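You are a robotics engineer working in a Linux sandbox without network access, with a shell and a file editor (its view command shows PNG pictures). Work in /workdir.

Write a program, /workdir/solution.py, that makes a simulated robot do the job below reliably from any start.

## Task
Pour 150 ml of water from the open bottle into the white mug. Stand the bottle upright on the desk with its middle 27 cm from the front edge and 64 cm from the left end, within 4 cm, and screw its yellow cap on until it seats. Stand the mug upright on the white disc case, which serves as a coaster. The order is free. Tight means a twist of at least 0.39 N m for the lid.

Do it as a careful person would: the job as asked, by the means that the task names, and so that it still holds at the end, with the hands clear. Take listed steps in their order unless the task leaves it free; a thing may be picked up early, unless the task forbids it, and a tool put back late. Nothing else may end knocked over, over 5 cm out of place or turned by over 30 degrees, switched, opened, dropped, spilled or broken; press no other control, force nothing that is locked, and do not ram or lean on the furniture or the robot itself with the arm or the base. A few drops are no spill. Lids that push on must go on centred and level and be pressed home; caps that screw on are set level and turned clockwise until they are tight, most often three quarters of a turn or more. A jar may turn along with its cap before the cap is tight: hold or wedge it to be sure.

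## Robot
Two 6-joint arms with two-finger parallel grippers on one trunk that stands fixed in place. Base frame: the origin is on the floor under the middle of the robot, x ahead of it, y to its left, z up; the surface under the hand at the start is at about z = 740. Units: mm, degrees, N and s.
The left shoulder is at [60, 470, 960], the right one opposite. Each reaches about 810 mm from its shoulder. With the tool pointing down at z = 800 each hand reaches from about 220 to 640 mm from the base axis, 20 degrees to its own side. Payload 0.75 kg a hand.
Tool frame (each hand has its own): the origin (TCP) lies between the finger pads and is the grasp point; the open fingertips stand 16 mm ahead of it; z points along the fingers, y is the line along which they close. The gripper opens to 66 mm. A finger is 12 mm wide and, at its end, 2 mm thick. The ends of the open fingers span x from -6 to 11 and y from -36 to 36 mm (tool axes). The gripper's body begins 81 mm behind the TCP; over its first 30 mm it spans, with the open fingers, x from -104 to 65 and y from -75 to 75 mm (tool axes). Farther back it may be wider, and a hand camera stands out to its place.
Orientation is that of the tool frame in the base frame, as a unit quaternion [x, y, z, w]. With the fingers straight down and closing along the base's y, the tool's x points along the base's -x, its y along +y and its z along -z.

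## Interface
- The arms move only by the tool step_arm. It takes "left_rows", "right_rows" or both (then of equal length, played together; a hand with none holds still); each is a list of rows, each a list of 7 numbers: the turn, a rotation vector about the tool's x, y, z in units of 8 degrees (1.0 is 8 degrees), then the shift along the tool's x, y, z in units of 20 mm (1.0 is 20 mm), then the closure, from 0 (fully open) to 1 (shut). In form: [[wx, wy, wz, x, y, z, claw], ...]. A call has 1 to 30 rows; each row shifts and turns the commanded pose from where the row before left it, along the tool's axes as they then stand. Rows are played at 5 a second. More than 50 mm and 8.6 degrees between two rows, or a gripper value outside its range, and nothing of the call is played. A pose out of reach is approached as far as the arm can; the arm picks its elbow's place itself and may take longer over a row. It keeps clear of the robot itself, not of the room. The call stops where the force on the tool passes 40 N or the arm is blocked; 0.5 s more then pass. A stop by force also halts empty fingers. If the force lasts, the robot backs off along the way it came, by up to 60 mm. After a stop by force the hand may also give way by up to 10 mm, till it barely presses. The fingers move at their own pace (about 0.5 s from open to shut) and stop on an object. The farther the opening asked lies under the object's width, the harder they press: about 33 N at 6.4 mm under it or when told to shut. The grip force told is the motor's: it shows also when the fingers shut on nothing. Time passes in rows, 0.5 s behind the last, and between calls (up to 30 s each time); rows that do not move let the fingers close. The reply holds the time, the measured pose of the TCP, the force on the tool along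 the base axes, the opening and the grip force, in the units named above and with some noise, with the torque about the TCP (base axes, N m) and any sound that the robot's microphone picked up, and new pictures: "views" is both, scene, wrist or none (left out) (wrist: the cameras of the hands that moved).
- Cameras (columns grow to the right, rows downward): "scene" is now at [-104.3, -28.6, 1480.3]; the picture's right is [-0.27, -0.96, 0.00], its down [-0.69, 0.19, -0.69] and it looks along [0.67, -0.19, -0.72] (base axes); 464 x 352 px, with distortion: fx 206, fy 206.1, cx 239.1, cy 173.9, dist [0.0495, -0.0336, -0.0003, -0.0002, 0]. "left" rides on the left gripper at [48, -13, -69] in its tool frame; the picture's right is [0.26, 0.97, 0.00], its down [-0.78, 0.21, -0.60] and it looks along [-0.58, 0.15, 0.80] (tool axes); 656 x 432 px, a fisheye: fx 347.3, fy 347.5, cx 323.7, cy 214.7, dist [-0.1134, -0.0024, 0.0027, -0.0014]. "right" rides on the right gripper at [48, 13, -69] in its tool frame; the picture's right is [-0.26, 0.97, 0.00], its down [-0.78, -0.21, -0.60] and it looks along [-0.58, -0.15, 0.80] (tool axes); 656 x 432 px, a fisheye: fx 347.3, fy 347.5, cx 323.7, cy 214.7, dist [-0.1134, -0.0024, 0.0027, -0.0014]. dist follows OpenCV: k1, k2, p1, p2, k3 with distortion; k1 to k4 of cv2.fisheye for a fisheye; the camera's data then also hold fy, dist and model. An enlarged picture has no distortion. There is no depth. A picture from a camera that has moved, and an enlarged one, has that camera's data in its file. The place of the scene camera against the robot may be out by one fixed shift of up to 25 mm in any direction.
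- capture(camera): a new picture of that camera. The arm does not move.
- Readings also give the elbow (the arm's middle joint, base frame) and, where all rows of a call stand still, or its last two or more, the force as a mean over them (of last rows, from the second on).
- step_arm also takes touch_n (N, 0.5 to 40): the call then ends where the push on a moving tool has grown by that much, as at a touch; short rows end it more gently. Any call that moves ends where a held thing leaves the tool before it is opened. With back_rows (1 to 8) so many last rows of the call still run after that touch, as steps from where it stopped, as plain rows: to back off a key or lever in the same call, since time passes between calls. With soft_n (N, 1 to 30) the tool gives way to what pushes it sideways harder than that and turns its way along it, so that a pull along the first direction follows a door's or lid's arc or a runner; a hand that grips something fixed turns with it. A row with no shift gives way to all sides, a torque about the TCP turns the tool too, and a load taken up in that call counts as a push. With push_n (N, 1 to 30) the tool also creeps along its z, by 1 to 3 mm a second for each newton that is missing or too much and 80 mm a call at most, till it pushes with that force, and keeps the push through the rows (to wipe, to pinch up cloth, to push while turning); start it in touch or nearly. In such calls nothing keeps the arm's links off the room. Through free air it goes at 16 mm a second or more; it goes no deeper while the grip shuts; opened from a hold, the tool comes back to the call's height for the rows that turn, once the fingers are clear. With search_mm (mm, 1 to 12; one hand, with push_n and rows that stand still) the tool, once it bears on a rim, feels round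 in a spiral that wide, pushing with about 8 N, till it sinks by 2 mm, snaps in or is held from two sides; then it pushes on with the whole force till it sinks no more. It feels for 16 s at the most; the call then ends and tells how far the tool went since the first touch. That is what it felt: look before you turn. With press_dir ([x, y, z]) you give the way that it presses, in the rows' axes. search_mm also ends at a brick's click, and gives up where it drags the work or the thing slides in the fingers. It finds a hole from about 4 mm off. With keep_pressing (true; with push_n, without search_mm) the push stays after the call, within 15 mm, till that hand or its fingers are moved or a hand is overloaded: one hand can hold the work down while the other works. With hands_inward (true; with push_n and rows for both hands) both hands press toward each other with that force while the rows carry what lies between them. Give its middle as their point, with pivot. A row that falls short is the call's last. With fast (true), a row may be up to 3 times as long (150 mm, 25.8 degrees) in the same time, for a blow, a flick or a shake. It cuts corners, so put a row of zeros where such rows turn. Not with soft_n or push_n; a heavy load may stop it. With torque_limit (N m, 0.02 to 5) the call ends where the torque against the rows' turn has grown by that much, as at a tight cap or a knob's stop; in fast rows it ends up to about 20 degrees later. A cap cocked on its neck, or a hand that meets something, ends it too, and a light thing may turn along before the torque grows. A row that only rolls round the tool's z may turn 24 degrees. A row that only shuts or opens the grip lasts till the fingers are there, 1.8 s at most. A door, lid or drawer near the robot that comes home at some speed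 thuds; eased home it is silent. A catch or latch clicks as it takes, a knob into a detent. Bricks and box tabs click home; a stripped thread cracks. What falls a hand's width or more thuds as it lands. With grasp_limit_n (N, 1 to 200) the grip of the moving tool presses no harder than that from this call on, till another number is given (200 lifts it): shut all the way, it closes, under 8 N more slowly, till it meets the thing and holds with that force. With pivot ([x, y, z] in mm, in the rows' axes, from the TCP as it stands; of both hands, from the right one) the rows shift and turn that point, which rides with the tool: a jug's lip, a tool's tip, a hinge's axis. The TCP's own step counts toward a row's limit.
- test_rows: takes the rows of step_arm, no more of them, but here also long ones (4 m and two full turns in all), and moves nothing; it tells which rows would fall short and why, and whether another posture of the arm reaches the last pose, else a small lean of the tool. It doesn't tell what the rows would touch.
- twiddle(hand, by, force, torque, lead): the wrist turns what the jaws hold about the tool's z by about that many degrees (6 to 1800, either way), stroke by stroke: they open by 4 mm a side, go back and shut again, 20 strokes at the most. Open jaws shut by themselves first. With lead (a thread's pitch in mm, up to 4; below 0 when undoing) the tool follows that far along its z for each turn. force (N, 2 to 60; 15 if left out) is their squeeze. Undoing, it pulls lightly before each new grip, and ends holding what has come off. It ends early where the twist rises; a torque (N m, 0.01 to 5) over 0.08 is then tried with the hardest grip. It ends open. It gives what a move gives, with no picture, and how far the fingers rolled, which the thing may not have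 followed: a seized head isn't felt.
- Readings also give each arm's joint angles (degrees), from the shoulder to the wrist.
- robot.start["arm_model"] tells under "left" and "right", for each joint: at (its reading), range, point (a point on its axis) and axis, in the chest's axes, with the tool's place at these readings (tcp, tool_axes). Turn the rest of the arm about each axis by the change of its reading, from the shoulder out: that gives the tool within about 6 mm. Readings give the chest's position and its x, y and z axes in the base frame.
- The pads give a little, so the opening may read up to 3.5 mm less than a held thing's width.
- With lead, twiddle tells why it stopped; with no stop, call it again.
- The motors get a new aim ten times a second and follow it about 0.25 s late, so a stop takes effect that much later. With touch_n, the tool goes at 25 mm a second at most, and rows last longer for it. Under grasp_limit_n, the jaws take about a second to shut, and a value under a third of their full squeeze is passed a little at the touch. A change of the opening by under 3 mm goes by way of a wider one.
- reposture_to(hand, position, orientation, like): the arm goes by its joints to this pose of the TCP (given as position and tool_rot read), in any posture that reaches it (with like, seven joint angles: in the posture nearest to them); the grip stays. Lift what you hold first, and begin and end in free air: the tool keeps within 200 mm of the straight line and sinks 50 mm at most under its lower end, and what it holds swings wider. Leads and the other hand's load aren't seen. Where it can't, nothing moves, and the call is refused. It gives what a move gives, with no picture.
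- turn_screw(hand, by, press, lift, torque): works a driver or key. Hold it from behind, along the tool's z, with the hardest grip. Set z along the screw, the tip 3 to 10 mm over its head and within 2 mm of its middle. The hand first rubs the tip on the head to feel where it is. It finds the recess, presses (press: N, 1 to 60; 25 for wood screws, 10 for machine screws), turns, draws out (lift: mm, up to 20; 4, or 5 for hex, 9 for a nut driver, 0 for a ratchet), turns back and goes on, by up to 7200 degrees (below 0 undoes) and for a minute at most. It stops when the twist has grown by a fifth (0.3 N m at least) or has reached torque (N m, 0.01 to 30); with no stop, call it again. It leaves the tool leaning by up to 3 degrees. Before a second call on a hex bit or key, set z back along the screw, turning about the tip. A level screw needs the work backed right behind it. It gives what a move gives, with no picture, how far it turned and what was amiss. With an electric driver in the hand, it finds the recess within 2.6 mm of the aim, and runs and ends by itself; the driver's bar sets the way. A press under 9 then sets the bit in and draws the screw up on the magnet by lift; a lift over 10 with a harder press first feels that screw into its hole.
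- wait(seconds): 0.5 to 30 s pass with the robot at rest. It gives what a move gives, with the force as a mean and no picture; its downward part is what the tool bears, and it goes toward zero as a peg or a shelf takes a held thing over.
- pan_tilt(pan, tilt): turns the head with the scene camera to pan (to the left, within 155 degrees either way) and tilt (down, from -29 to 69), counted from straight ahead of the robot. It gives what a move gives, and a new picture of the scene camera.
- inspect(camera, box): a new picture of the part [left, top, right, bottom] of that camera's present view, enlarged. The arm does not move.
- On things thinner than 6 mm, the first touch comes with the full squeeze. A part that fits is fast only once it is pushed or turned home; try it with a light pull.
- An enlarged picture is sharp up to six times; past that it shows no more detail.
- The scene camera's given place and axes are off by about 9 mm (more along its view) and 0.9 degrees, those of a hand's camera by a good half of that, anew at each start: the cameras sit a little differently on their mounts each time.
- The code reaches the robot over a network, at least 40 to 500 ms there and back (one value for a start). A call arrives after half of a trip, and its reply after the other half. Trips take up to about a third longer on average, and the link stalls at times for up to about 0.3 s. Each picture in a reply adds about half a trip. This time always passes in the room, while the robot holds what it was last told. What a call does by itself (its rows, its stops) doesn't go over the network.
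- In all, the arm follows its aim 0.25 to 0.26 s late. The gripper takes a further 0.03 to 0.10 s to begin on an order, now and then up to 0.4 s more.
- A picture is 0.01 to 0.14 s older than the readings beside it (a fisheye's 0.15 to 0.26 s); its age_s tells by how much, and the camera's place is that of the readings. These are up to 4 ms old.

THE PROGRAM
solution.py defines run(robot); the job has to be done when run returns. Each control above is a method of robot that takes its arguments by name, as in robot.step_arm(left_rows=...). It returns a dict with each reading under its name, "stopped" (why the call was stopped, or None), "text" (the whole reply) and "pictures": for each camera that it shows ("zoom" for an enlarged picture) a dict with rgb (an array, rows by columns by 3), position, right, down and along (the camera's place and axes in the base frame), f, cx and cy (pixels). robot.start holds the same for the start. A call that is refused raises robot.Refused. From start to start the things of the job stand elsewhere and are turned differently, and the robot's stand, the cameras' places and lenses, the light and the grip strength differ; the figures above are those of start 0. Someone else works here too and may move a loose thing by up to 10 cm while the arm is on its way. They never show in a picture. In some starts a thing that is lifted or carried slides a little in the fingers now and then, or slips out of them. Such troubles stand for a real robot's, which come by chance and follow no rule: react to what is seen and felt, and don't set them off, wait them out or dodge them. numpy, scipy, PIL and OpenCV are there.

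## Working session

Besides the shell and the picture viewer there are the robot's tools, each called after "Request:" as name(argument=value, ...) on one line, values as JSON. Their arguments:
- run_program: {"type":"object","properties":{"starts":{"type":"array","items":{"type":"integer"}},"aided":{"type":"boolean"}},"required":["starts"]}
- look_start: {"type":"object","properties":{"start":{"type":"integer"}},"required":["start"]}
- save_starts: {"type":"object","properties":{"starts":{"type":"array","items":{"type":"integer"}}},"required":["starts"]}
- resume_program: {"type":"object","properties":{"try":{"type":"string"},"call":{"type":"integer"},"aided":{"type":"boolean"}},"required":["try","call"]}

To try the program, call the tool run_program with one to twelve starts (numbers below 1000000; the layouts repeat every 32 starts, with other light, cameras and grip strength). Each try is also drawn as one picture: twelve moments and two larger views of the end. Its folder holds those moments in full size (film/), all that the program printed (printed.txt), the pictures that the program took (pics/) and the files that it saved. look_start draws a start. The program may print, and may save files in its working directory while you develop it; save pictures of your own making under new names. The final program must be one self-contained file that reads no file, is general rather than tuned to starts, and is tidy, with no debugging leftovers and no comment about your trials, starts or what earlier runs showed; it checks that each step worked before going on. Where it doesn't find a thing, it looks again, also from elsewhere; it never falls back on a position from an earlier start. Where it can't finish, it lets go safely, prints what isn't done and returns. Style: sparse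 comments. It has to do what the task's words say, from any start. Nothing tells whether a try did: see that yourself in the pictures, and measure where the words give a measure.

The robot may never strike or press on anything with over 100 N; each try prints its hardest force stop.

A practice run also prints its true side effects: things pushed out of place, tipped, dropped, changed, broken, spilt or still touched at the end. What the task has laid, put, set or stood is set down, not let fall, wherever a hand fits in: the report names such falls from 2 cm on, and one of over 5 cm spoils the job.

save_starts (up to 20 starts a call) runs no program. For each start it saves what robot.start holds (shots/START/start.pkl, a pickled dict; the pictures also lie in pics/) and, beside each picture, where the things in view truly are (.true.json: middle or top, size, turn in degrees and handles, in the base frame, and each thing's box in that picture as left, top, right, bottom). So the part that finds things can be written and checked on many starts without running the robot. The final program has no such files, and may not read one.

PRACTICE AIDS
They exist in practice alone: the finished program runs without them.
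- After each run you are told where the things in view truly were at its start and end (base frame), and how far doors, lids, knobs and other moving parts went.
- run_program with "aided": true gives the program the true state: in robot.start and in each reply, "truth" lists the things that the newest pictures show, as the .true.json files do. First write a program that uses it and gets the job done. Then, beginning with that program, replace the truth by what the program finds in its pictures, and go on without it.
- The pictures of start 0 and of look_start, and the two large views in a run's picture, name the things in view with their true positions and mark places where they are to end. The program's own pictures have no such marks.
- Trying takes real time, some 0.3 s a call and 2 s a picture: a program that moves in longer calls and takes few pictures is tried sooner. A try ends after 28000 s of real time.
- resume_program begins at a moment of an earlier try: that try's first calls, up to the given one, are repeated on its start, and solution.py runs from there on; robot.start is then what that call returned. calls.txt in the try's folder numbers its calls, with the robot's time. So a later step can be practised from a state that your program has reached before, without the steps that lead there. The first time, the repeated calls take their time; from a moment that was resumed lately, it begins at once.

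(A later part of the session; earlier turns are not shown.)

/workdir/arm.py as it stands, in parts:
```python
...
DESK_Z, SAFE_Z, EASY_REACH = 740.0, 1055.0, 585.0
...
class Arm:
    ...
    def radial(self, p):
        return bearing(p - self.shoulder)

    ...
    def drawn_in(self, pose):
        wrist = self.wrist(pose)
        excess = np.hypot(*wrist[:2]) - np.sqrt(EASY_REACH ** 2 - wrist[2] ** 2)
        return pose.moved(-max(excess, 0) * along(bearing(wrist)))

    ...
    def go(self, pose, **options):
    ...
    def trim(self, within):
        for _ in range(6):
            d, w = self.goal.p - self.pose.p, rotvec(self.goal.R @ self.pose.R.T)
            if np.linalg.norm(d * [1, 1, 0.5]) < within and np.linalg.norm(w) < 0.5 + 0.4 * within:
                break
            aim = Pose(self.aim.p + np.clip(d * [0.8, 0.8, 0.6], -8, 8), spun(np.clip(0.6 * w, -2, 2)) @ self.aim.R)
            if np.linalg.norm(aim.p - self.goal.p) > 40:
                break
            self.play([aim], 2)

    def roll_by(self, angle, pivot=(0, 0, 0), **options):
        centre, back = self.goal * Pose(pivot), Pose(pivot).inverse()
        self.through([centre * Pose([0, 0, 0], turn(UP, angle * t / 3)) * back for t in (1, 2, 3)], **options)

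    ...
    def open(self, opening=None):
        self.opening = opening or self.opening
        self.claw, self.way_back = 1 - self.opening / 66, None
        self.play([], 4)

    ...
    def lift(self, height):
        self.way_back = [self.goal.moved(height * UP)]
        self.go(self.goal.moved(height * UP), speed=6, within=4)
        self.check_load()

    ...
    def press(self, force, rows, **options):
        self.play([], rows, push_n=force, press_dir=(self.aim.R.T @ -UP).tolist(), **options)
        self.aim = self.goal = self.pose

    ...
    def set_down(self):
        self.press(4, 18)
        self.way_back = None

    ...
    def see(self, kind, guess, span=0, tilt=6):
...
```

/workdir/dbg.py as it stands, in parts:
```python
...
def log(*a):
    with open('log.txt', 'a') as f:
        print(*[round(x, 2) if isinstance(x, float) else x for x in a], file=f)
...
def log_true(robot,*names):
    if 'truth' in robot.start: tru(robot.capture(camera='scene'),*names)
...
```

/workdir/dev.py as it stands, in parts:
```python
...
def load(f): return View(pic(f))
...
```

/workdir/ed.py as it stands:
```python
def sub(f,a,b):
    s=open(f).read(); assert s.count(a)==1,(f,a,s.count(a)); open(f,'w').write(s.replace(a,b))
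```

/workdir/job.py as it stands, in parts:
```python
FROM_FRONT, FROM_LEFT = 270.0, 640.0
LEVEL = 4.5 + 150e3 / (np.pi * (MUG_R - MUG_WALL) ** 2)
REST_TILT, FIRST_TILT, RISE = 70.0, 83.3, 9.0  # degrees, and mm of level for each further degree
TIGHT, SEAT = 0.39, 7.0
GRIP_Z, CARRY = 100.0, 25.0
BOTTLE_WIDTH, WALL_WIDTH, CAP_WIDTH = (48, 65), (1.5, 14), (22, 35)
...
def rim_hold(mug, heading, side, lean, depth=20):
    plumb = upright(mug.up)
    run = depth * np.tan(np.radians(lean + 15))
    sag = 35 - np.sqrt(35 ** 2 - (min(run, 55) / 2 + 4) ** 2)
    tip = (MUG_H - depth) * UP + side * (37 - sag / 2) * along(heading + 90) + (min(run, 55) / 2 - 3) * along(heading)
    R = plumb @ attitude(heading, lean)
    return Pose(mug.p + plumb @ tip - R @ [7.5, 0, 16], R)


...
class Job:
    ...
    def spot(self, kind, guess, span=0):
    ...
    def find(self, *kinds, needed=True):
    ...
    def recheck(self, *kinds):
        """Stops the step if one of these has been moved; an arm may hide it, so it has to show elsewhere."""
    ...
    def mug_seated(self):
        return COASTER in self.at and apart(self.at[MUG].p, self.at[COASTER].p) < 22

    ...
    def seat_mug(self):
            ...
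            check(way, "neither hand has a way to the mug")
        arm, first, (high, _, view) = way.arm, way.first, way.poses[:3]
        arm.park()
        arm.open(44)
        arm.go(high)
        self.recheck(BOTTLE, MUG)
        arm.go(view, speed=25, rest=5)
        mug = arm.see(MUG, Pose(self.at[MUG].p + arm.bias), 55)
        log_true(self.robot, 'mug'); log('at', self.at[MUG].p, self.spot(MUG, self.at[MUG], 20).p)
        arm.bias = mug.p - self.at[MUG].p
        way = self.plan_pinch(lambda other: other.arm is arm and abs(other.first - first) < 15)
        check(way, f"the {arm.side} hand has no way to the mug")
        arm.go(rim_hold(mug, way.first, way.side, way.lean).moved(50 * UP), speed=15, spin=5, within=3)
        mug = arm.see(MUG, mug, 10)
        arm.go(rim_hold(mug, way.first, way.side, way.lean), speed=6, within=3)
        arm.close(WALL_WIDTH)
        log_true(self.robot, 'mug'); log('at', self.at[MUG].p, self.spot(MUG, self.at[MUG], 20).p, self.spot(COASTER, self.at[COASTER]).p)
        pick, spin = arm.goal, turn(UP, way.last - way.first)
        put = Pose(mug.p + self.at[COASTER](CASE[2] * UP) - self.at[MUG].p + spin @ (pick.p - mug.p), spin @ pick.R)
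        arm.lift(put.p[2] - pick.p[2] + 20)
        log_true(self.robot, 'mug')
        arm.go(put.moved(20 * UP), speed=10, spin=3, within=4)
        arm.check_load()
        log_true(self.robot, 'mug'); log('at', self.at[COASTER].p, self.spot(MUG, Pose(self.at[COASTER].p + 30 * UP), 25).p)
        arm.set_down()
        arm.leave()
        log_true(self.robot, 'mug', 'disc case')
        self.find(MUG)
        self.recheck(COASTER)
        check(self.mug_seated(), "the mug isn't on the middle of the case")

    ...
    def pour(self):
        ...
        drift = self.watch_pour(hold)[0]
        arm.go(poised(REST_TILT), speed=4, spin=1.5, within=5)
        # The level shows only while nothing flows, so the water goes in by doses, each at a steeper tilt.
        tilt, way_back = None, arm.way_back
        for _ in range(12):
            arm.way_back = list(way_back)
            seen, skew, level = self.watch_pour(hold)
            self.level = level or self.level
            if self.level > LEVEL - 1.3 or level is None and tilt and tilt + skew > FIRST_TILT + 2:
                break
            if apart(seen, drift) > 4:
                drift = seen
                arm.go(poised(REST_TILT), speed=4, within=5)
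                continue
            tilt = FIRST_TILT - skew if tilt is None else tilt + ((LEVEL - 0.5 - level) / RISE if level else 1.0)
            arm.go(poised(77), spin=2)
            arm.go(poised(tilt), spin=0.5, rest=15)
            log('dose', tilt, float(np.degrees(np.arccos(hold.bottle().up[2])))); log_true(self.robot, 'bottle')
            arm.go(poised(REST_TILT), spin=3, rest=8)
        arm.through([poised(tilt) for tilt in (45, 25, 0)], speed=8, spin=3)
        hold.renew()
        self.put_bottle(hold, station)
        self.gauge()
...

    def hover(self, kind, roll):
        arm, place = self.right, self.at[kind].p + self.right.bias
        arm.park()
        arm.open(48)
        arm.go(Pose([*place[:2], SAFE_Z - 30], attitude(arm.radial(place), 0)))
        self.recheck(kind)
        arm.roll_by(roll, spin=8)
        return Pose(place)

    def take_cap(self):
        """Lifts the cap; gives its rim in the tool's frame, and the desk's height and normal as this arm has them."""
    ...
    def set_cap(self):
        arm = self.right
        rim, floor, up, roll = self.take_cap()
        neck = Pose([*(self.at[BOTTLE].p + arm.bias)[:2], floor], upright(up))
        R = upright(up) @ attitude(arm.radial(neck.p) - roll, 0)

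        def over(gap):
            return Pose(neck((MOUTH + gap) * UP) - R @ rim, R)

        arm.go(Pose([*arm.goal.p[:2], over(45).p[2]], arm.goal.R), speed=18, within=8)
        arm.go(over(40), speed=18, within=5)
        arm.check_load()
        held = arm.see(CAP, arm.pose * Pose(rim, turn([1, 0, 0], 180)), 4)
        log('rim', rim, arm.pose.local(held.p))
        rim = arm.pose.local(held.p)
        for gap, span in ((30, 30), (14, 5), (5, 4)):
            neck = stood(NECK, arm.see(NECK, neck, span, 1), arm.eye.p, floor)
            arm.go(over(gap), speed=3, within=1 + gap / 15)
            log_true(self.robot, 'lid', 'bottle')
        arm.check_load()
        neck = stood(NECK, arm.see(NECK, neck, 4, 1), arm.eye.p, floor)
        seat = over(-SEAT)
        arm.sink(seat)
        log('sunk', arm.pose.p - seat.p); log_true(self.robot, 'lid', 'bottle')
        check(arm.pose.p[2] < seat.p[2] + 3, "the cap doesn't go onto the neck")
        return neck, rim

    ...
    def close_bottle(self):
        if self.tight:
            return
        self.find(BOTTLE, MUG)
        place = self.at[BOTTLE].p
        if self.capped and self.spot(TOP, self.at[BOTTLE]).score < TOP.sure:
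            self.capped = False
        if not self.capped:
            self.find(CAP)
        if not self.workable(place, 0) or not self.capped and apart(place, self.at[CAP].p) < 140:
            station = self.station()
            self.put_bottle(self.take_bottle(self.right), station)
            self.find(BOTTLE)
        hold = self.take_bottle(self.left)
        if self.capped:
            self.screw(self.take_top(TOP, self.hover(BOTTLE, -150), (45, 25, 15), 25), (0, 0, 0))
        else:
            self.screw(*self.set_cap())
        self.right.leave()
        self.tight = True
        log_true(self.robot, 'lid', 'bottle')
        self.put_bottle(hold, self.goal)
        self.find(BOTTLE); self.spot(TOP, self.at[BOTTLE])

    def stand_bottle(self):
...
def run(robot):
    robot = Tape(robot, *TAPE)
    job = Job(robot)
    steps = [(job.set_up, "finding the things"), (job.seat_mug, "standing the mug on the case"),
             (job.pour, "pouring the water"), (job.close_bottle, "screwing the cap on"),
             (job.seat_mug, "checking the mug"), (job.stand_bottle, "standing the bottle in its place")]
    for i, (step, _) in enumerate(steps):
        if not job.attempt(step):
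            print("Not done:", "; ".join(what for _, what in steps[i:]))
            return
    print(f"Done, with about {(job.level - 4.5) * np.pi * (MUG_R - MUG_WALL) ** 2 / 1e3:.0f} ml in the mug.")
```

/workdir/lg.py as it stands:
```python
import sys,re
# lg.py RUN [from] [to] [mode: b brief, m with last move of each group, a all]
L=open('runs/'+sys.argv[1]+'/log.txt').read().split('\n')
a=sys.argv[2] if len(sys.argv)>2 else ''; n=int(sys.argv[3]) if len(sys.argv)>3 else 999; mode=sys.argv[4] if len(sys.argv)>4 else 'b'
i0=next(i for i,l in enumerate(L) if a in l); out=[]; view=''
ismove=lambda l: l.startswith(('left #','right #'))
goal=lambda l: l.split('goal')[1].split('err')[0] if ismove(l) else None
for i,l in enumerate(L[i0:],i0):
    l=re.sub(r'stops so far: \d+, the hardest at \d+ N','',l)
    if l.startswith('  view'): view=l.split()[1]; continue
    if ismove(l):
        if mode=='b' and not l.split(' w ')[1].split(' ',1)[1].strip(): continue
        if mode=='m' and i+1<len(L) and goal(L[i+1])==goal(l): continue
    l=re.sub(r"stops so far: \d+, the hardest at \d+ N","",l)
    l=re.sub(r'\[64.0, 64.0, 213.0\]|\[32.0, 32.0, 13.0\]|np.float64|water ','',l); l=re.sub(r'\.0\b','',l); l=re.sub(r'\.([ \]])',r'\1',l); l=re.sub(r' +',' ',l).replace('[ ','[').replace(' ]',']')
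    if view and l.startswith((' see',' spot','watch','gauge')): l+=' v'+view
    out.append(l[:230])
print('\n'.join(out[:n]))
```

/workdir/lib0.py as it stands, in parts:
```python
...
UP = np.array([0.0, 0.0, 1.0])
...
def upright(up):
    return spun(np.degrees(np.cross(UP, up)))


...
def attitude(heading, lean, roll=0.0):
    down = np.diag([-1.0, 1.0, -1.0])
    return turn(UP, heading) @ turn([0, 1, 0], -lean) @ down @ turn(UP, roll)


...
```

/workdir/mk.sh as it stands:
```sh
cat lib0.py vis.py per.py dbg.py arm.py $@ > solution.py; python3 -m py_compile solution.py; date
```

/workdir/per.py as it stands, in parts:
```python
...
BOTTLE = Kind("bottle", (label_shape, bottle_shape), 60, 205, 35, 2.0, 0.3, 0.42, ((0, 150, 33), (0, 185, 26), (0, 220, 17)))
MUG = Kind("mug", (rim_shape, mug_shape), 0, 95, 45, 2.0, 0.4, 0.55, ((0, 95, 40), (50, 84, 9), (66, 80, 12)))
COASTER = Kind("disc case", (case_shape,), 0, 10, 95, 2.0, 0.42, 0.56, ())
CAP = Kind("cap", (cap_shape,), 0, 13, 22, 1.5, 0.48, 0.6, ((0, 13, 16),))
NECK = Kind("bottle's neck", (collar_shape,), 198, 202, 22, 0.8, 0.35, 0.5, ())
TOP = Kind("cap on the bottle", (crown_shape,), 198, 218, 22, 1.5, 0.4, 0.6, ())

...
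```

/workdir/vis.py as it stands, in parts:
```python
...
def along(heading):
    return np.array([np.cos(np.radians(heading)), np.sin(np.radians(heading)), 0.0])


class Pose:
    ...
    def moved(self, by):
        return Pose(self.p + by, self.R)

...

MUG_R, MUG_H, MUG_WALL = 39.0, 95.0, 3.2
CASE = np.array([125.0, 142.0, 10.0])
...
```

View /workdir/pics/m.png

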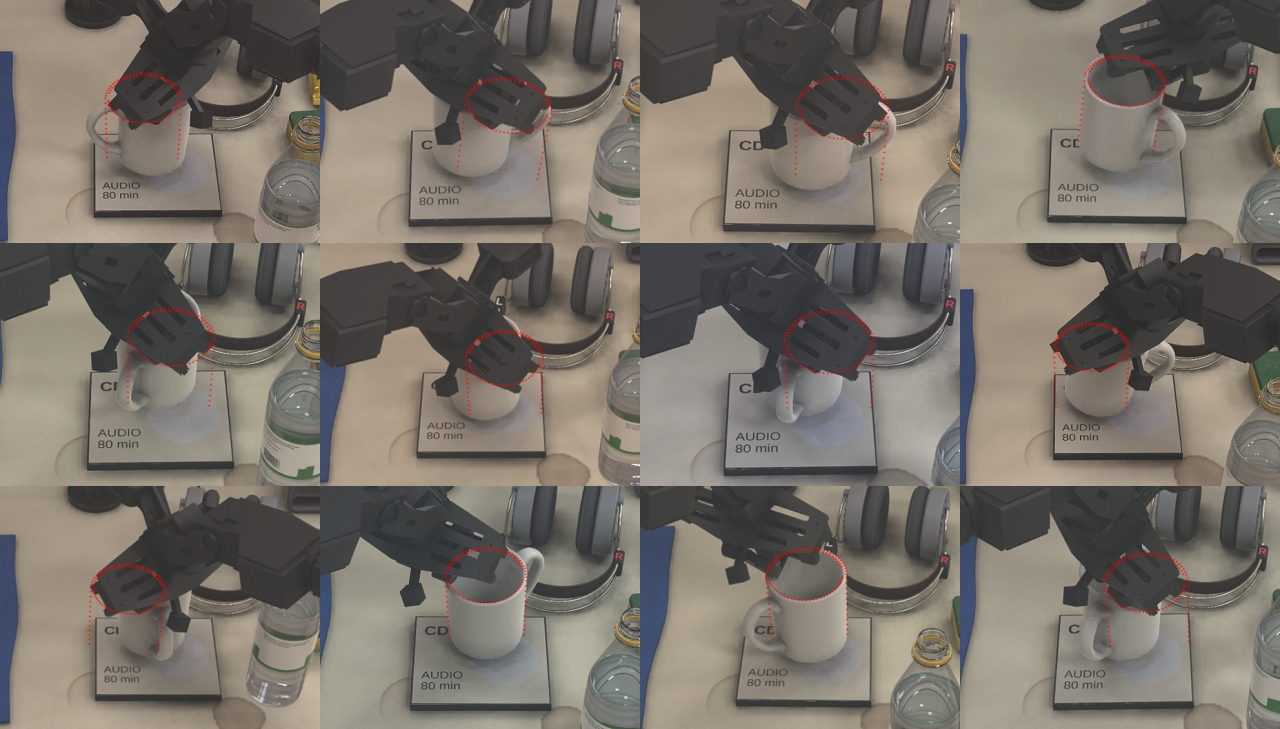

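```bash
cd /workdir && for s in 4 27; do python3 lg.py 021_start$s "MISSED" 400 m | grep -vE "spot bottle|TRUE (bottle|lid)|spot mug|spot disc" | sed 's/\[116, 78, 95\]//; s/\[\[.*//; s/ q \[.*\] w/ w/' | cut -c1-135 | head -42; echo; done
```

```text
MISSED the mug isn't on the middle of the case
 TRUE mug [578, -23, 798]  -49 0 [750, 845] 
===== seat_mug
pinch ('left', (8), (5), (-53), (-44), (1), (44))
left #115 t 175.3 goal [400 470.1 1099.9] err [4 -0.1 -11.4] [0.1 1.5 0] F [10 -1 2] w 44 
left #116 t 178.5 goal [486.9 88.3 1055] err [-0.8 3.3 -8.4] [0.8 0.7 0.6] F [-19 18 -12] w 44 
left #119 t 182 goal [519.7 60.3 957.6] err [-2.3 4.4 -9.7] [1.1 1 0.4] F [-21 18 -4] w 44 
 see mug [574.5 -18.9 756.5] [-2.3 2] 0.6 in tool [-64.4 -5.7 120.4] v54
 TRUE mug [578, -23, 798]  -49 0 [750, 845] 
at [560.7 -5.6 773.8] [560.7 -5.7 773.8]
pinch ('left', (7), (5), (-54), (-44), (1), (50))
left #124 t 188.4 goal [602.8 -5.8 898.3] err [-0.7 -0.4 -4.3] [0.2 0.4 -0.2] F [-20 13 3] w 44 
 see mug [564 -13.9 758.6] [-2.3 1] 0.57 in tool [44.1 -36.8 9.1] v56
left #128 t 195.3 goal [592.3 -2.4 850.6] err [-0.4 0.4 -6.6] [0.3 0.2 0.2] F [-0 0 2] w 9.7 
 TRUE mug [576, -28, 798]  -44 1 [750, 846] 
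at [560.7 -5.6 773.8] [558.7 -11.3 773.8] [532.3 1.4 763.8]
left #136 t 204 goal [592.3 -2.4 870.6] err [0.4 -1.2 -12.7] [-0 0.6 -0] F [20 -15 -11] w 7.7 
 TRUE mug [580, -32, 811]  -40 4 [759, 863] 
left #138 t 206.3 goal [564 11.2 870.6] err [3.8 1.1 -9.7] [0.4 0.4 0] F [23 -17 -10] w 5.1 
 TRUE mug [569, -21, 814]  -22 12 [754, 875] 
at [534.6 3.7 763.8] [556.7 -4.9 773.8]
left #141 t 211.5 goal [564 11.2 870.6] err [7.3 -2.4 -16.8] [-2.3 -2.3 0.7] F [-7 5 7] w 5.1 
left #142 t 213.2 goal [571.3 8.8 853.8] err [0.2 0.1 -0.5] [-0.4 0.2 0.3] F [-2 3 6] w 44.1 
left #143 t 217.2 goal [571.3 8.8 933.8] err [-3.4 2 -38.4] [2 2.3 0] F [-2 2 -10] w 44.4 
left #144 t 219.7 goal [571.3 8.8 1055] err [0.5 -2.2 -39.8] [2.1 2.3 -0.1] F [0 0 -9] w 44.4 
left #145 t 221.9 goal [400 470.1 1099.9] err [6.8 -1.4 -10.4] [0 1.5 -0.5] F [16 -1 6] w 44.4 
 TRUE mug [578, -22, 798]  -9 0 [750, 845] 
 TRUE sealed white disc case [524, 1, 745] [142, 125, 10] -90 0 [740, 750]
MISSED the disc case has been moved
 TRUE mug [578, -22, 798]  -9 0 [750, 845] 
===== seat_mug
pinch ('right', (8), (3), (44), (47), (1), (30))
right #159 t 236.9 goal [400 -469.9 1099.9] err [-0.7 0.7 -4.2] [0.1 0.6 0] F [-12 0 -9] w 44.1 
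right #160 t 239.8 goal [449.9 -93.8 1055] err [-1.3 -3.8 -8.2] [-0.6 0.9 -0.7] F [-16 -15 -10] w 44.1 
right #163 t 243.4 goal [476.9 -67.7 951.5] err [-0 -2 -4.6] [-0.6 0.6 -0.1] F [1 1 5] w 44.1 
 see mug [568.1 -15.1 756.5] [-3.1 1.2] 0.72 in tool [-85.3 -18.6 110.1] v72
 TRUE mug [578, -22, 798]  -9 0 [750, 845] 
at [554.8 -15.9 773.8] [554.9 -16 773.8]
pinch ('right', (3), (4), (42), (60), (-1), (37))
right #169 t 251.5 goal [590.9 -35.1 900.6] err [1.1 0.3 -3.3] [-0.3 0.1 0.1] F [-4 -4 2] w 44.1 
 see mug [562.8 -15.3 752.7] [-2.5 0.4] 0.66 in tool [38 40.4 30.7] v74
right #173 t 258.4 goal [586.5 -36.5 846.3] err [-0.5 -0.1 -0.5] [0.1 0 0.2] F [-9 -7 3] w 6.2 

MISSED the mug isn't on the middle of the case
 TRUE mug [618, -44, 798]  -71 0 [750, 845] 
===== seat_mug
pinch None
 spot cap [358 -258.4 721.2] 0.92 v55
place [424.1 -197.6 737.2] [0 -20 0]
right #123 t 183.2 goal [515.3 -406 1059.9] err [2.9 0.3 -14.3] [-0.3 1.8 -0.2] F [12 2 -2] w 65.6 
right #124 t 186 goal [414.3 -274.7 1060.3] err [-1 -1.5 -6.3] [-0.3 0.9 -0.8] F [-13 0 1] w 65.6 
right #127 t 190 goal [415.4 -269.4 865.3] err [-2.8 0 -3.1] [0.1 0.9 0.1] F [-10 -2 8] w 65.6 
 see bottle [423.1 -174.3 737.7] [1.1 0.4] 0.85 in tool [-96.8 7.1 82.6] v58
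right #130 t 194.2 goal [413 -231.8 855.8] err [-1 -0.1 -3] [-0.1 0.4 -0.2] F [-10 -2 6] w 65.6 
 see bottle [423.6 -174.3 738.4] [1.2 0.5] 0.8 in tool [-100.9 -1 44.1] v59
right #132 t 198.7 goal [427.2 -172.5 910.8] err [0 -1.1 -2.1] [-0.1 0 -0.1] F [-12 -6 6] w 65.6 
right #133 t 201.4 goal [426.5 -172.7 878.8] err [-0.3 -1.2 -3.1] [-0.4 0.5 -0.2] F [-11 -3 8] w 65.6 
 see bottle [424.6 -173.8 738.6] [1 0.3] 0.68 in tool [-67.7 0.1 -10.9] v60
right #137 t 208.9 goal [426.5 -172.9 841] err [-0.1 -0.2 -1.9] [-0.4 0.6 -0.3] F [-6 -2 6] w 59.5 
 see bottle [426.5 -173.9 738.4] [0.9 0.6] 0.52 in tool [-103.5 -0.2 -17.6] v61
bias right [6.5 4.2 1.2]
right #143 t 214.8 goal [426.5 -172.9 866] err [0.3 0.1 -5.3] [-0.2 0.4 -0.1] F [10 4 -16] w 59.5 
 see bottle [427.3 -173.1 760.1] [0.5 0.2] 0.53 in tool [-103.4 -0.2 -18.1] v63
right #145 t 219.2 goal [428.7 -193 863.5] err [0.9 -0.9 -5.6] [-0.6 0.4 -0.2] F [10 4 -18] w 59.3 
 see bottle [426.6 -191.6 755.8] [1.5 -1.5] 0.58 in tool [-101.2 -1 -20.7] v64
right #149 t 225.7 goal [430.5 -193.6 855.1] err [1.1 0.5 -13.4] [1.2 -1.3 -0.1] F [-5 -3 6] w 59.3 
right #150 t 228.3 goal [431.6 -193.1 841.7] err [0 0 0] [0 0 0] F [0 0 -1] w 66.1 
right #151 t 232.2 goal [431.6 -193.1 921.7] err [1.6 0.5 -9.7] [-0.8 0.3 0] F [10 6 -13] w 66.1 
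right #152 t 234.6 goal [431.6 -193.1 1055] err [0 0.5 -17.1] [-1.4 1.1 -0.1] F [-2 -1 -13] w 66.1 
right #153 t 236 goal [515.3 -406 1059.9] err [2.9 3.3 -13] [-0.2 1.7 0.5] F [15 1 -6] w 66.1 
pinch ('right', (4), (5), (29), (23), (1), (44))
right #160 t 246.6 goal [399.8 -470 1099.9] err [0.7 0.5 -9] [0.1 1.4 0.1] F [-5 1 -7] w 43.7 
right #161 t 249.7 goal [495.7 -98.5 1055] err [-2.1 -2.8 -8.3] [-0.6 0.9 -0.4] F [-22 -19 -12] w 43.7 
right #164 t 253.2 goal [527.8 -69.7 948.4] err [-1.9 -1.6 -7.9] [-0.7 0.8 -0.1] F [-15 -13 -2] w 43.7 
 see mug [614.9 -29 752.9] [-0.8 0.4] 0.81 in tool [-65.4 -4.6 117.7] v71
 TRUE mug [618, -44, 798]  -71 0 [750, 845] 
at [600 -30.2 747.2] [599.9 -29.8 747.2]
pinch ('right', (4), (5), (28), (22), (1), (44))
right #174 t 266.1 goal [604.5 5 894.2] err [1.6 0.2 -4.2] [-0.4 -0 -0.1] F [18 18 -5] w 43.7 
 see mug [611.7 -24.9 752.5] [-0.3 0] 0.66 in tool [36.7 -28.3 24.3] v73
right #176 t 267.7 goal [602.1 8.5 844.1] err [3.7 -3.2 42.1] [-0.6 -0.6 -0.1] F [5 4 -2] w 43.7 | stopped in row 2 (right hand): the f
MISSED the right arm stopped: stopped in row 2 (right hand): the force on the tool passed its limit at 40 N (the readings are from afte
 TRUE mug [618, -44, 798]  -71 0 [750, 845] 
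right #178 t 269.5 goal [605.8 5.3 886.2] err [0 -0.1 0.1] [0 0 0] F [4 4 -2] w 43.7 
right #179 t 273.8 goal [589.3 -10.8 966.2] err [0 -0.1 -19.6] [-1.1 1.2 0.1] F [-1 -1 -8] w 43.7 
```

```bash
cd /workdir && cat > p5.py <<'E'
from ed import sub
sub('job.py','LEVEL = 4.5 + 150e3 / (np.pi * (MUG_R - MUG_WALL) ** 2)','ML_PER_MM = np.pi * (MUG_R - MUG_WALL) ** 2 / 1e3\nLEVEL = MUG_FLOOR + 150 / ML_PER_MM')
sub('job.py','{(job.level - 4.5) * np.pi * (MUG_R - MUG_WALL) ** 2 / 1e3:.0f}','{(job.level - MUG_FLOOR) * ML_PER_MM:.0f}')
sub('vis.py','MUG_R, MUG_H, MUG_WALL = 39.0, 95.0, 3.2','MUG_R, MUG_H, MUG_WALL, MUG_FLOOR = 39.0, 95.0, 3.2, 5.5')
sub('job.py','self.level > LEVEL - 1.3 or','self.level > LEVEL - 2 or')
sub('job.py','((LEVEL - 0.5 - level) / RISE if level else 1.0)','((LEVEL - 1.8 - level) / RISE if level else 1.0)')
sub('job.py','(min(run, 55) / 2 - 3) * along(heading)','(min(run, 55) / 2 - 10) * along(heading)')
sub('job.py','''        log_true(self.robot, 'mug'); log('at', self.at[MUG].p, self.spot(MUG, self.at[MUG], 20).p)
''','''        self.recheck(MUG, COASTER)
''')
sub('job.py','''        log_true(self.robot, 'mug'); log('at', self.at[MUG].p, self.spot(MUG, self.at[MUG], 20).p, self.spot(COASTER, self.at[COASTER]).p)
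''','''        log_true(self.robot, 'mug')
''')
sub('job.py','''        log_true(self.robot, 'mug'); log('at', self.at[COASTER].p, self.spot(MUG, Pose(self.at[COASTER].p + 30 * UP), 25).p)
''','''        log_true(self.robot, 'mug')
''')
sub('job.py','''        put = Pose(mug.p + self.at[COASTER](CASE[2] * UP) - self.at[MUG].p + spin @ (pick.p - mug.p), spin @ pick.R)
        arm.lift(put.p[2] - pick.p[2] + 20)
''','''        seat = mug.p + self.at[COASTER](CASE[2] * UP) - self.at[MUG].p - SWING * along(way.last)
        put = Pose(seat + spin @ (pick.p - mug.p), spin @ pick.R)
        arm.lift(put.p[2] - pick.p[2] + 32)
''')
sub('job.py','arm.go(put.moved(20 * UP), speed=10, spin=3, within=4)','arm.go(put.moved(28 * UP), speed=10, spin=3, within=4)')
sub('job.py','GRIP_Z, CARRY = 100.0, 25.0','GRIP_Z, CARRY, SWING = 100.0, 25.0, 5.0')
sub('job.py','self.at[COASTER].p) < 22','self.at[COASTER].p) < 24')
sub('arm.py','''            if np.linalg.norm(aim.p - self.goal.p) > 40:''','''            if np.linalg.norm(aim.p - self.goal.p - 15 * UP) > 45:''')
sub('arm.py','self.press(4, 18)','self.press(4, 22)')
sub('job.py','''        arm.go(Pose([*place[:2], SAFE_Z - 30], attitude(arm.radial(place), 0)))
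''','''        arm.go(arm.drawn_in(Pose([*(place - back * along(arm.radial(place)))[:2], SAFE_Z - 30], attitude(arm.radial(place), 0))))
''')
sub('job.py','def hover(self, kind, roll):','def hover(self, kind, roll, back=0):')
sub('job.py','''        rim, floor, up, roll = self.take_cap()
        neck = Pose([*(self.at[BOTTLE].p + arm.bias)[:2], floor], upright(up))
''','''        # The held cap hides much of the hand's view, so the neck is looked for first.
        neck = arm.see(NECK, self.hover(BOTTLE, 0, 25), 45, 1)
        log_true(self.robot, 'bottle')
        rim, floor, up, roll = self.take_cap()
        neck = Pose([*neck.p[:2], floor], upright(up))
''')
sub('job.py','for gap, span in ((30, 30), (14, 5), (5, 4)):','for gap, span in ((30, 20), (14, 5), (5, 4)):')
sub('job.py','arm.roll_by(roll, spin=8)\n        return Pose(place)','arm.roll_by(roll, spin=8, rest=2)\n        return Pose(place)')
sub('per.py','22, 0.8, 0.35, 0.5, ())','22, 0.8, 0.48, 0.6, ())')
sub('per.py','22, 1.5, 0.4, 0.6, ())','22, 1.5, 0.4, 0.53, ())')
sub('job.py','''        self.find(BOTTLE); self.spot(TOP, self.at[BOTTLE])
''','')
E
python3 p5.py && sh mk.sh job.py; for k in "see bottle's neck" "see cap \[" "see mug" "see bottle \["; do echo "$k: $(cat runs/02[01]*/log.txt | grep "$k" | sed 's/ in tool.*//' | awk '{print $NF}' | sort -n | head -14 | tr '\n' ' ')"; done; grep -h "^right #.*" runs/021_start3/log.txt | sed -n '1p' | cut -c1-100; python3 - <<'E'
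import pickle,numpy as np
m=pickle.load(open('/workdir/shots/0/start.pkl','rb'))['arm_model']['right']
j=np.array([m['point'][i] for i in (1,3,5)]+[m['tcp']]); print(np.linalg.norm(np.diff(j,axis=0),axis=1))
E
```

```text
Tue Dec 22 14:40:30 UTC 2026
see bottle's neck: 0.07 0.12 0.14 0.14 0.16 0.19 0.37 0.39 0.43 0.43 0.43 0.44 0.48 0.48 
see cap \[: 0.47 0.49 0.51 0.52 0.53 0.54 0.56 0.56 0.56 0.56 0.57 0.57 0.58 0.59 
see mug: 0.39 0.43 0.45 0.47 0.47 0.47 0.49 0.51 0.51 0.52 0.53 0.53 0.54 0.55 
see bottle \[: 0.24 0.26 0.29 0.3 0.3 0.31 0.32 0.34 0.38 0.4 0.41 0.41 0.41 0.41 
right #5 t 13.9 goal [ 280. -400.  840.] err [3.8 1.7 5. ] [ 0.3 -0.8  0. ] F [ 2. -0.  8.] q [ 18. 
[305.84921121 299.9696318  199.70891317]
```

```bash
cd /workdir && cat > t25.py <<'E'
import sys,re,glob,numpy as np
np.set_printoptions(precision=0,suppress=True)
vec=lambda l,k=0: np.array(re.findall(r'\[(.*?)\]',l)[k].replace(',',' ').split(),float)
for d in sorted(glob.glob(sys.argv[1])):
    L=open(d+'/log.txt').read().split('\n')
    try:
        i=[k for k,l in enumerate(L) if l.startswith('cap rooms')][0]
    except: continue
    g=[l for l in L[i:] if l.startswith('right #')]
    b=[l for l in L[:i] if l.startswith('bias right')][-1]
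    sb=[l for l in L[:i] if l.startswith('   spot bottle')][-1]
    tb=vec([l for l in L[:i] if 'TRUE water' in l][-1])
    j=[k for k,l in enumerate(L) if l.startswith('rim ')][0]
    over=vec([l for l in L[:j] if l.startswith('right #')][-1])
    k=[k for k,l in enumerate(L) if 'TRUE lid' in l and k>i][0]
    cap=vec([l for l in L[:k] if l.startswith('right #')][-1])-vec(L[k])
    s=[k for k,l in enumerate(L) if l.startswith('sunk')]
    rad=lambda p,q: round(float(p[:2]@(q-[60,-470,0])[:2]/np.linalg.norm((q-[60,-470,0])[:2])))
    o=f'{d[5:]} true d {np.linalg.norm((tb-[60,-470,0])[:2]):.0f} expected-true {rad(over-tb,tb)} cap read-true {rad(cap,vec(L[k]))}'
    if s:
        m=[l for l in L[:s[0]] if l.startswith('right #')][-1]; o+=f' neck read-true {rad(vec(m)-tb,tb)} q4 {vec(m,4)[2]}'
    print(o)
E
python3 t25.py 'runs/02[01]*'
```

```text
020_start0 true d 497 expected-true -3 cap read-true -1 neck read-true -3 q4 67.0
020_start5 true d 522 expected-true 8 cap read-true -2 neck read-true -2 q4 56.0
020_start9 true d 471 expected-true -5 cap read-true -2 neck read-true -4 q4 79.0
021_start1 true d 504 expected-true 4 cap read-true -3
021_start11 true d 505 expected-true -4 cap read-true 1 neck read-true -2 q4 65.0
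021_start12 true d 505 expected-true 6 cap read-true 3 neck read-true -2 q4 64.0
021_start14 true d 464 expected-true 5 cap read-true -2 neck read-true -4 q4 78.0
021_start15 true d 510 expected-true 7 cap read-true -4 neck read-true -4 q4 61.0
021_start16 true d 501 expected-true 4 cap read-true -1 neck read-true -4 q4 66.0
021_start19 true d 503 expected-true 6 cap read-true 1 neck read-true 4 q4 62.0
021_start3 true d 500 expected-true -2 cap read-true 0 neck read-true 3 q4 65.0
021_start6 true d 519 expected-true -1 cap read-true -8
021_start7 true d 540 expected-true -3 cap read-true 1 neck read-true 5 q4 44.0
```

Request:
run_program(starts=[27,4,1,6,8,10,13,17,20,23,24,26], aided=true)

```text
start 27: the program ran to its end; ended at 669 s after 415 calls; force stops 0; side effects: none; picture: runs/022_start27/film.png
truly, at the start (base frame, mm): water bottle middle [461.0, -87.0, 846.0], turned -56.0 degrees; mug middle [475.0, 37.0, 787.0], turned -90.0 degrees; left desk end top [515.0, -155.0, 740.0], turned -90.0 degrees; sealed white disc case middle [590.0, -50.0, 745.0], turned -90.0 degrees; lid middle [360.0, -250.0, 746.0], turned -90.0 degrees
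truly, at the end (base frame, mm): water bottle middle [442.0, -180.0, 846.0], turned -97.0 degrees; mug middle [595.0, -65.0, 798.0], turned -85.0 degrees; left desk end top [515.0, -155.0, 740.0], turned -90.0 degrees; sealed white disc case middle [592.0, -49.0, 745.0], turned -90.0 degrees; lid middle [442.0, -180.0, 950.0], turned 41.0 degrees; microfibre cloth middle [651.0, 279.0, 743.0], its own corners [[474.0, 437.0, 743.0], [495.0, 114.0, 744.0], [817.0, 128.0, 743.0], [797.0, 450.0, 745.0]], 100% lying open; keyboard middle [515.0, -500.0, 753.0], turned -88.0 degrees
pour: there is too little water in the mug
Done, with about 145 ml in the mug.

start 4: the program ran to its end; ended at 435 s after 265 calls; force stops 0; side effects: water bottle tipped; spilled 140 ml or g; something was spilt; picture: runs/022_start4/film.png
truly, at the start (base frame, mm): water bottle middle [391.0, -63.0, 846.0], turned 32.0 degrees; mug middle [376.0, 63.0, 787.0], turned -109.0 degrees; left desk end top [465.0, -105.0, 740.0], turned -90.0 degrees; sealed white disc case middle [540.0, 0.0, 745.0], turned -90.0 degrees; lid middle [310.0, -200.0, 746.0], turned -90.0 degrees; sponge middle [588.0, -210.0, 756.0]; keyboard middle [465.0, -450.0, 753.0], turned -88.0 degrees
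truly, at the end (base frame, mm): water bottle middle [275.0, -99.0, 771.0], turned -23.0 degrees; mug middle [557.0, -13.0, 798.0], turned -55.0 degrees; left desk end top [465.0, -105.0, 740.0], turned -90.0 degrees; sealed white disc case middle [540.0, -4.0, 745.0], turned -90.0 degrees; keyboard middle [465.0, -450.0, 753.0], turned -88.0 degrees; microfibre cloth middle [601.0, 329.0, 743.0], its own corners [[424.0, 487.0, 743.0], [445.0, 164.0, 744.0], [767.0, 178.0, 743.0], [747.0, 500.0, 745.0]], 100% lying open; lid middle [310.0, -200.0, 746.0], turned -90.0 degrees
truly, parts that move: monitor turns from 0 (shut) to -8 (open) degrees: 0 at the start, 0 to 0 on the way, 0 at the end
pour: there is too little water in the mug
pour: the right hand's camera lost sight of the bottle
pour: the bottle is nowhere to be seen
Not done: pouring the water; screwing the cap on; checking the mug; standing the bottle in its place

start 1: the program ran to its end; ended at 479 s after 334 calls; force stops 0; side effects: none; picture: runs/022_start1/film.png
truly, at the start (base frame, mm): water bottle middle [455.0, -94.0, 846.0], turned -3.0 degrees; mug middle [452.0, 26.0, 787.0], turned 88.0 degrees; left desk end top [515.0, -155.0, 740.0], turned -90.0 degrees; sealed white disc case middle [590.0, -50.0, 745.0], turned -90.0 degrees; lid middle [360.0, -250.0, 746.0], turned -90.0 degrees; sponge middle [638.0, -260.0, 756.0]
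truly, at the end (base frame, mm): water bottle middle [445.0, -174.0, 846.0], turned -43.0 degrees; mug middle [602.0, -29.0, 798.0], turned 67.0 degrees; left desk end top [515.0, -155.0, 740.0], turned -90.0 degrees; sealed white disc case middle [591.0, -51.0, 745.0], turned -90.0 degrees; lid middle [445.0, -174.0, 950.0], turned 35.0 degrees; microfibre cloth middle [651.0, 279.0, 743.0], its own corners [[474.0, 437.0, 743.0], [495.0, 114.0, 744.0], [817.0, 128.0, 743.0], [797.0, 450.0, 745.0]], 100% lying open; keyboard middle [515.0, -500.0, 753.0], turned -88.0 degrees
Done, with about 152 ml in the mug.

start 6: the program ran to its end; ended at 468 s after 342 calls; force stops 0; side effects: none; picture: runs/022_start6/film.png
truly, at the start (base frame, mm): water bottle middle [394.0, 19.0, 846.0], turned 153.0 degrees; mug middle [394.0, 136.0, 787.0], turned 95.0 degrees; left desk end top [465.0, -55.0, 740.0], turned -90.0 degrees; sealed white disc case middle [540.0, 50.0, 745.0], turned -90.0 degrees; lid middle [310.0, -150.0, 746.0], turned -90.0 degrees; sponge middle [588.0, -160.0, 756.0]; keyboard middle [465.0, -400.0, 753.0], turned -88.0 degrees
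truly, at the end (base frame, mm): water bottle middle [383.0, -86.0, 846.0], turned -173.0 degrees; mug middle [539.0, 63.0, 798.0], turned 102.0 degrees; left desk end top [465.0, -55.0, 740.0], turned -90.0 degrees; sealed white disc case middle [542.0, 48.0, 745.0], turned -90.0 degrees; microfibre cloth middle [601.0, 379.0, 743.0], its own corners [[424.0, 537.0, 743.0], [445.0, 214.0, 744.0], [767.0, 228.0, 743.0], [747.0, 550.0, 745.0]], 100% lying open; keyboard middle [465.0, -400.0, 753.0], turned -88.0 degrees; lid middle [383.0, -86.0, 950.0], turned 76.0 degrees
truly, parts that move: monitor turns from 0 (shut) to -8 (open) degrees: 0 at the start, 0 to 0 on the way, 0 at the end
Done, with about 152 ml in the mug.

start 8: the program ran to its end; ended at 1008 s after 593 calls; force stops 0; side effects: none; picture: runs/022_start8/film.png
truly, at the start (base frame, mm): water bottle middle [403.0, -174.0, 846.0], turned -180.0 degrees; mug middle [400.0, 60.0, 787.0], turned -108.0 degrees; left desk end top [465.0, -105.0, 740.0], turned -90.0 degrees; sealed white disc case middle [540.0, 0.0, 745.0], turned -90.0 degrees; lid middle [310.0, -200.0, 746.0], turned -90.0 degrees; sponge middle [588.0, -210.0, 756.0]; keyboard middle [465.0, -450.0, 753.0], turned -88.0 degrees; black headphones middle [684.0, -350.0, 783.0], turned -90.0 degrees
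truly, at the end (base frame, mm): water bottle middle [312.0, -22.0, 846.0], turned 145.0 degrees; mug middle [558.0, -27.0, 798.0], turned -52.0 degrees; left desk end top [465.0, -105.0, 740.0], turned -90.0 degrees; sealed white disc case middle [539.0, -1.0, 745.0], turned -90.0 degrees; microfibre cloth middle [601.0, 329.0, 743.0], its own corners [[424.0, 487.0, 743.0], [445.0, 164.0, 744.0], [767.0, 178.0, 743.0], [747.0, 500.0, 745.0]], 100% lying open; keyboard middle [465.0, -450.0, 753.0], turned -88.0 degrees; lid middle [306.0, -197.0, 746.0], turned -88.0 degrees
truly, parts that move: monitor turns from 0 (shut) to -8 (open) degrees: 0 at the start, 0 to 0 on the way, 0 at the end
seat_mug: the left hand's camera lost sight of the mug
pour: there is too little water in the mug
close_bottle: the cap doesn't go onto the neck
close_bottle: the cap doesn't go onto the neck
close_bottle: the cap doesn't go onto the neck
Not done: screwing the cap on; checking the mug; standing the bottle in its place

start 10: the program ran to its end; ended at 283 s after 218 calls; force stops 6, the hardest at 40 N; side effects: water bottle tipped; spilled 251 ml or g; something was spilt; picture: runs/022_start10/film.png
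truly, at the start (base frame, mm): water bottle middle [404.0, 18.0, 846.0], turned 87.0 degrees; mug middle [399.0, 146.0, 787.0], turned -82.0 degrees; left desk end top [465.0, -55.0, 740.0], turned -90.0 degrees; sealed white disc case middle [540.0, 50.0, 745.0], turned -90.0 degrees; lid middle [310.0, -150.0, 746.0], turned -90.0 degrees; sponge middle [588.0, -160.0, 756.0]; keyboard middle [465.0, -400.0, 753.0], turned -88.0 degrees
truly, at the end (base frame, mm): water bottle middle [402.0, -12.0, 771.0], turned -148.0 degrees; mug middle [547.0, 28.0, 798.0], turned -93.0 degrees; left desk end top [465.0, -55.0, 740.0], turned -90.0 degrees; sealed white disc case middle [552.0, 47.0, 745.0], turned -87.0 degrees; keyboard middle [465.0, -400.0, 753.0], turned -88.0 degrees; microfibre cloth middle [601.0, 379.0, 743.0], its own corners [[424.0, 537.0, 743.0], [445.0, 214.0, 744.0], [768.0, 228.0, 743.0], [747.0, 550.0, 745.0]], 100% lying open
truly, parts that move: monitor turns from 0 (shut) to -8 (open) degrees: 0 at the start, 0 to 0 on the way, 0 at the end
pour: the right arm stopped: stopped in row 3 (right hand): the force on the tool passed its limit at 40 N (the readings are from after the stop); the commanded pose is now the measured one
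withdrawing the right hand: the right arm stopped: stopped in row 3 (right hand): the force on the tool passed its limit at 40 N (the readings are from after the stop); the commanded pose is now the measured one
withdrawing the right hand: the right arm stopped: stopped in row 8 (right hand): the force on the tool passed its limit at 40 N (the readings are from after the stop); the commanded pose is now the measured one
pour: the right hand has no way to the bottle
pour: the right hand has no way to the bottle
Not done: pouring the water; screwing the cap on; checking the mug; standing the bottle in its place

start 13: the program ran to its end; ended at 584 s after 409 calls; force stops 3, the hardest at 40 N; side effects: none; picture: runs/022_start13/film.png
truly, at the start (base frame, mm): water bottle middle [420.0, -29.0, 846.0], turned 150.0 degrees; mug middle [404.0, 76.0, 787.0], turned -178.0 degrees; left desk end top [465.0, -105.0, 740.0], turned -90.0 degrees; sealed white disc case middle [540.0, 0.0, 745.0], turned -90.0 degrees; lid middle [310.0, -200.0, 746.0], turned -90.0 degrees; sponge middle [588.0, -210.0, 756.0]
truly, at the end (base frame, mm): water bottle middle [389.0, -127.0, 846.0], turned 135.0 degrees; mug middle [532.0, -12.0, 798.0], turned -112.0 degrees; left desk end top [465.0, -105.0, 740.0], turned -90.0 degrees; sealed white disc case middle [541.0, -2.0, 745.0], turned -90.0 degrees; microfibre cloth middle [601.0, 329.0, 743.0], its own corners [[424.0, 487.0, 743.0], [445.0, 164.0, 744.0], [767.0, 178.0, 743.0], [747.0, 500.0, 745.0]], 100% lying open; keyboard middle [465.0, -450.0, 753.0], turned -88.0 degrees; lid middle [389.0, -127.0, 950.0], turned 44.0 degrees
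truly, parts that move: monitor turns from 0 (shut) to -8 (open) degrees: 0 at the start, 0 to 0 on the way, 0 at the end
pour: the right arm stopped: stopped in row 3 (right hand): the force on the tool passed its limit at 40 N (the readings are from after the stop); the commanded pose is now the measured one
Done, with about 162 ml in the mug.

start 17: the program ran to its end; ended at 516 s after 354 calls; force stops 0; side effects: none; picture: runs/022_start17/film.png
truly, at the start (base frame, mm): water bottle middle [411.0, -39.0, 846.0], turned 111.0 degrees; mug middle [401.0, 102.0, 787.0], turned -2.0 degrees; left desk end top [465.0, -105.0, 740.0], turned -90.0 degrees; sealed white disc case middle [540.0, 0.0, 745.0], turned -90.0 degrees; lid middle [310.0, -200.0, 746.0], turned -90.0 degrees; sponge middle [588.0, -210.0, 756.0]
truly, at the end (base frame, mm): water bottle middle [390.0, -120.0, 846.0], turned 96.0 degrees; mug middle [561.0, -6.0, 798.0], turned -35.0 degrees; left desk end top [465.0, -105.0, 740.0], turned -90.0 degrees; sealed white disc case middle [541.0, 0.0, 745.0], turned -90.0 degrees; microfibre cloth middle [601.0, 329.0, 743.0], its own corners [[424.0, 487.0, 743.0], [445.0, 164.0, 744.0], [767.0, 178.0, 743.0], [747.0, 500.0, 745.0]], 100% lying open; keyboard middle [465.0, -450.0, 753.0], turned -88.0 degrees; lid middle [390.0, -120.0, 950.0], turned 44.0 degrees
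truly, parts that move: monitor turns from 0 (shut) to -8 (open) degrees: 0 at the start, 0 to 0 on the way, 0 at the end
seat_mug: the left hand lost what it held
Done, with about 144 ml in the mug.

start 20: the program ran to its end; ended at 460 s after 310 calls; force stops 0; side effects: none; picture: runs/022_start20/film.png
truly, at the start (base frame, mm): water bottle middle [453.0, -99.0, 846.0], turned -79.0 degrees; mug middle [386.0, 131.0, 787.0], turned 151.0 degrees; left desk end top [465.0, -55.0, 740.0], turned -90.0 degrees; sealed white disc case middle [540.0, 50.0, 745.0], turned -90.0 degrees; lid middle [310.0, -150.0, 746.0], turned -90.0 degrees
truly, at the end (base frame, mm): water bottle middle [396.0, -69.0, 846.0], turned 33.0 degrees; mug middle [527.0, 48.0, 798.0], turned 178.0 degrees; left desk end top [465.0, -55.0, 740.0], turned -90.0 degrees; sealed white disc case middle [542.0, 49.0, 745.0], turned -90.0 degrees; microfibre cloth middle [601.0, 379.0, 743.0], its own corners [[424.0, 537.0, 743.0], [445.0, 214.0, 744.0], [767.0, 228.0, 743.0], [747.0, 550.0, 745.0]], 100% lying open; keyboard middle [465.0, -400.0, 753.0], turned -88.0 degrees; lid middle [396.0, -69.0, 950.0], turned 93.0 degrees
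truly, parts that move: monitor turns from 0 (shut) to -8 (open) degrees: 0 at the start, 0 to 0 on the way, 0 at the end
Done, with about 143 ml in the mug.

start 23: the program ran to its end; ended at 407 s after 290 calls; force stops 0; side effects: none; picture: runs/022_start23/film.png
truly, at the start (base frame, mm): water bottle middle [490.0, -133.0, 846.0], turned 83.0 degrees; mug middle [389.0, 89.0, 787.0], turned -159.0 degrees; left desk end top [465.0, -105.0, 740.0], turned -90.0 degrees; sealed white disc case middle [540.0, 0.0, 745.0], turned -90.0 degrees; lid middle [310.0, -200.0, 746.0], turned -90.0 degrees; sponge middle [588.0, -210.0, 756.0]
truly, at the end (base frame, mm): water bottle middle [385.0, -121.0, 846.0], turned 115.0 degrees; mug middle [531.0, -17.0, 798.0], turned -96.0 degrees; left desk end top [465.0, -105.0, 740.0], turned -90.0 degrees; sealed white disc case middle [542.0, -2.0, 745.0], turned -90.0 degrees; microfibre cloth middle [601.0, 329.0, 743.0], its own corners [[424.0, 487.0, 743.0], [445.0, 164.0, 744.0], [767.0, 178.0, 743.0], [747.0, 500.0, 745.0]], 100% lying open; keyboard middle [465.0, -450.0, 753.0], turned -88.0 degrees; lid middle [385.0, -121.0, 950.0], turned 42.0 degrees
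truly, parts that move: monitor turns from 0 (shut) to -8 (open) degrees: 0 at the start, 0 to 0 on the way, 0 at the end
Done, with about 153 ml in the mug.

start 24: the program ran to its end; ended at 680 s after 397 calls; force stops 0; side effects: none; picture: runs/022_start24/film.png
truly, at the start (base frame, mm): water bottle middle [415.0, -47.0, 846.0], turned 134.0 degrees; mug middle [425.0, 87.0, 787.0], turned -90.0 degrees; left desk end top [465.0, -105.0, 740.0], turned -90.0 degrees; sealed white disc case middle [540.0, 0.0, 745.0], turned -90.0 degrees; lid middle [310.0, -200.0, 746.0], turned -90.0 degrees; sponge middle [588.0, -210.0, 756.0]
truly, at the end (base frame, mm): water bottle middle [323.0, -45.0, 846.0], turned 137.0 degrees; mug middle [559.0, -7.0, 798.0], turned -67.0 degrees; left desk end top [465.0, -105.0, 740.0], turned -90.0 degrees; sealed white disc case middle [541.0, -3.0, 745.0], turned -90.0 degrees; microfibre cloth middle [601.0, 329.0, 743.0], its own corners [[424.0, 487.0, 743.0], [445.0, 164.0, 744.0], [767.0, 178.0, 743.0], [747.0, 500.0, 745.0]], 100% lying open; keyboard middle [465.0, -450.0, 753.0], turned -88.0 degrees; lid middle [311.0, -199.0, 746.0], turned -92.0 degrees
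truly, parts that move: monitor turns from 0 (shut) to -8 (open) degrees: 0 at the start, 0 to 0 on the way, 0 at the end; first amplifier level knob turns from 0 (shut) to 270 (open) degrees: 25 at the start, 25 to 25 on the way, 25 at the end
close_bottle: the right hand's camera lost sight of the cap
close_bottle: the right hand's camera lost sight of the cap
close_bottle: the right hand's camera lost sight of the cap
Not done: screwing the cap on; checking the mug; standing the bottle in its place

start 26: the program ran to its end; ended at 403 s after 285 calls; force stops 0; side effects: none; picture: runs/022_start26/film.png
truly, at the start (base frame, mm): water bottle middle [451.0, -182.0, 846.0], turned 133.0 degrees; mug middle [396.0, 5.0, 787.0], turned 6.0 degrees; left desk end top [465.0, -155.0, 740.0], turned -90.0 degrees; sealed white disc case middle [540.0, -50.0, 745.0], turned -90.0 degrees; lid middle [310.0, -250.0, 746.0], turned -90.0 degrees
truly, at the end (base frame, mm): water bottle middle [399.0, -169.0, 846.0], turned 160.0 degrees; mug middle [566.0, -49.0, 798.0], turned -27.0 degrees; left desk end top [465.0, -155.0, 740.0], turned -90.0 degrees; sealed white disc case middle [542.0, -50.0, 745.0], turned -90.0 degrees; lid middle [399.0, -169.0, 950.0], turned 48.0 degrees; keyboard middle [465.0, -500.0, 753.0], turned -88.0 degrees; microfibre cloth middle [601.0, 279.0, 743.0], its own corners [[424.0, 437.0, 743.0], [445.0, 114.0, 744.0], [767.0, 128.0, 743.0], [747.0, 450.0, 745.0]], 100% lying open; sponge middle [588.0, -260.0, 756.0]; black headphones middle [684.0, -400.0, 783.0], turned -90.0 degrees
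truly, parts that move: monitor turns from 0 (shut) to -8 (open) degrees: 0 at the start, 0 to 0 on the way, 0 at the end
Done, with about 151 ml in the mug.
```

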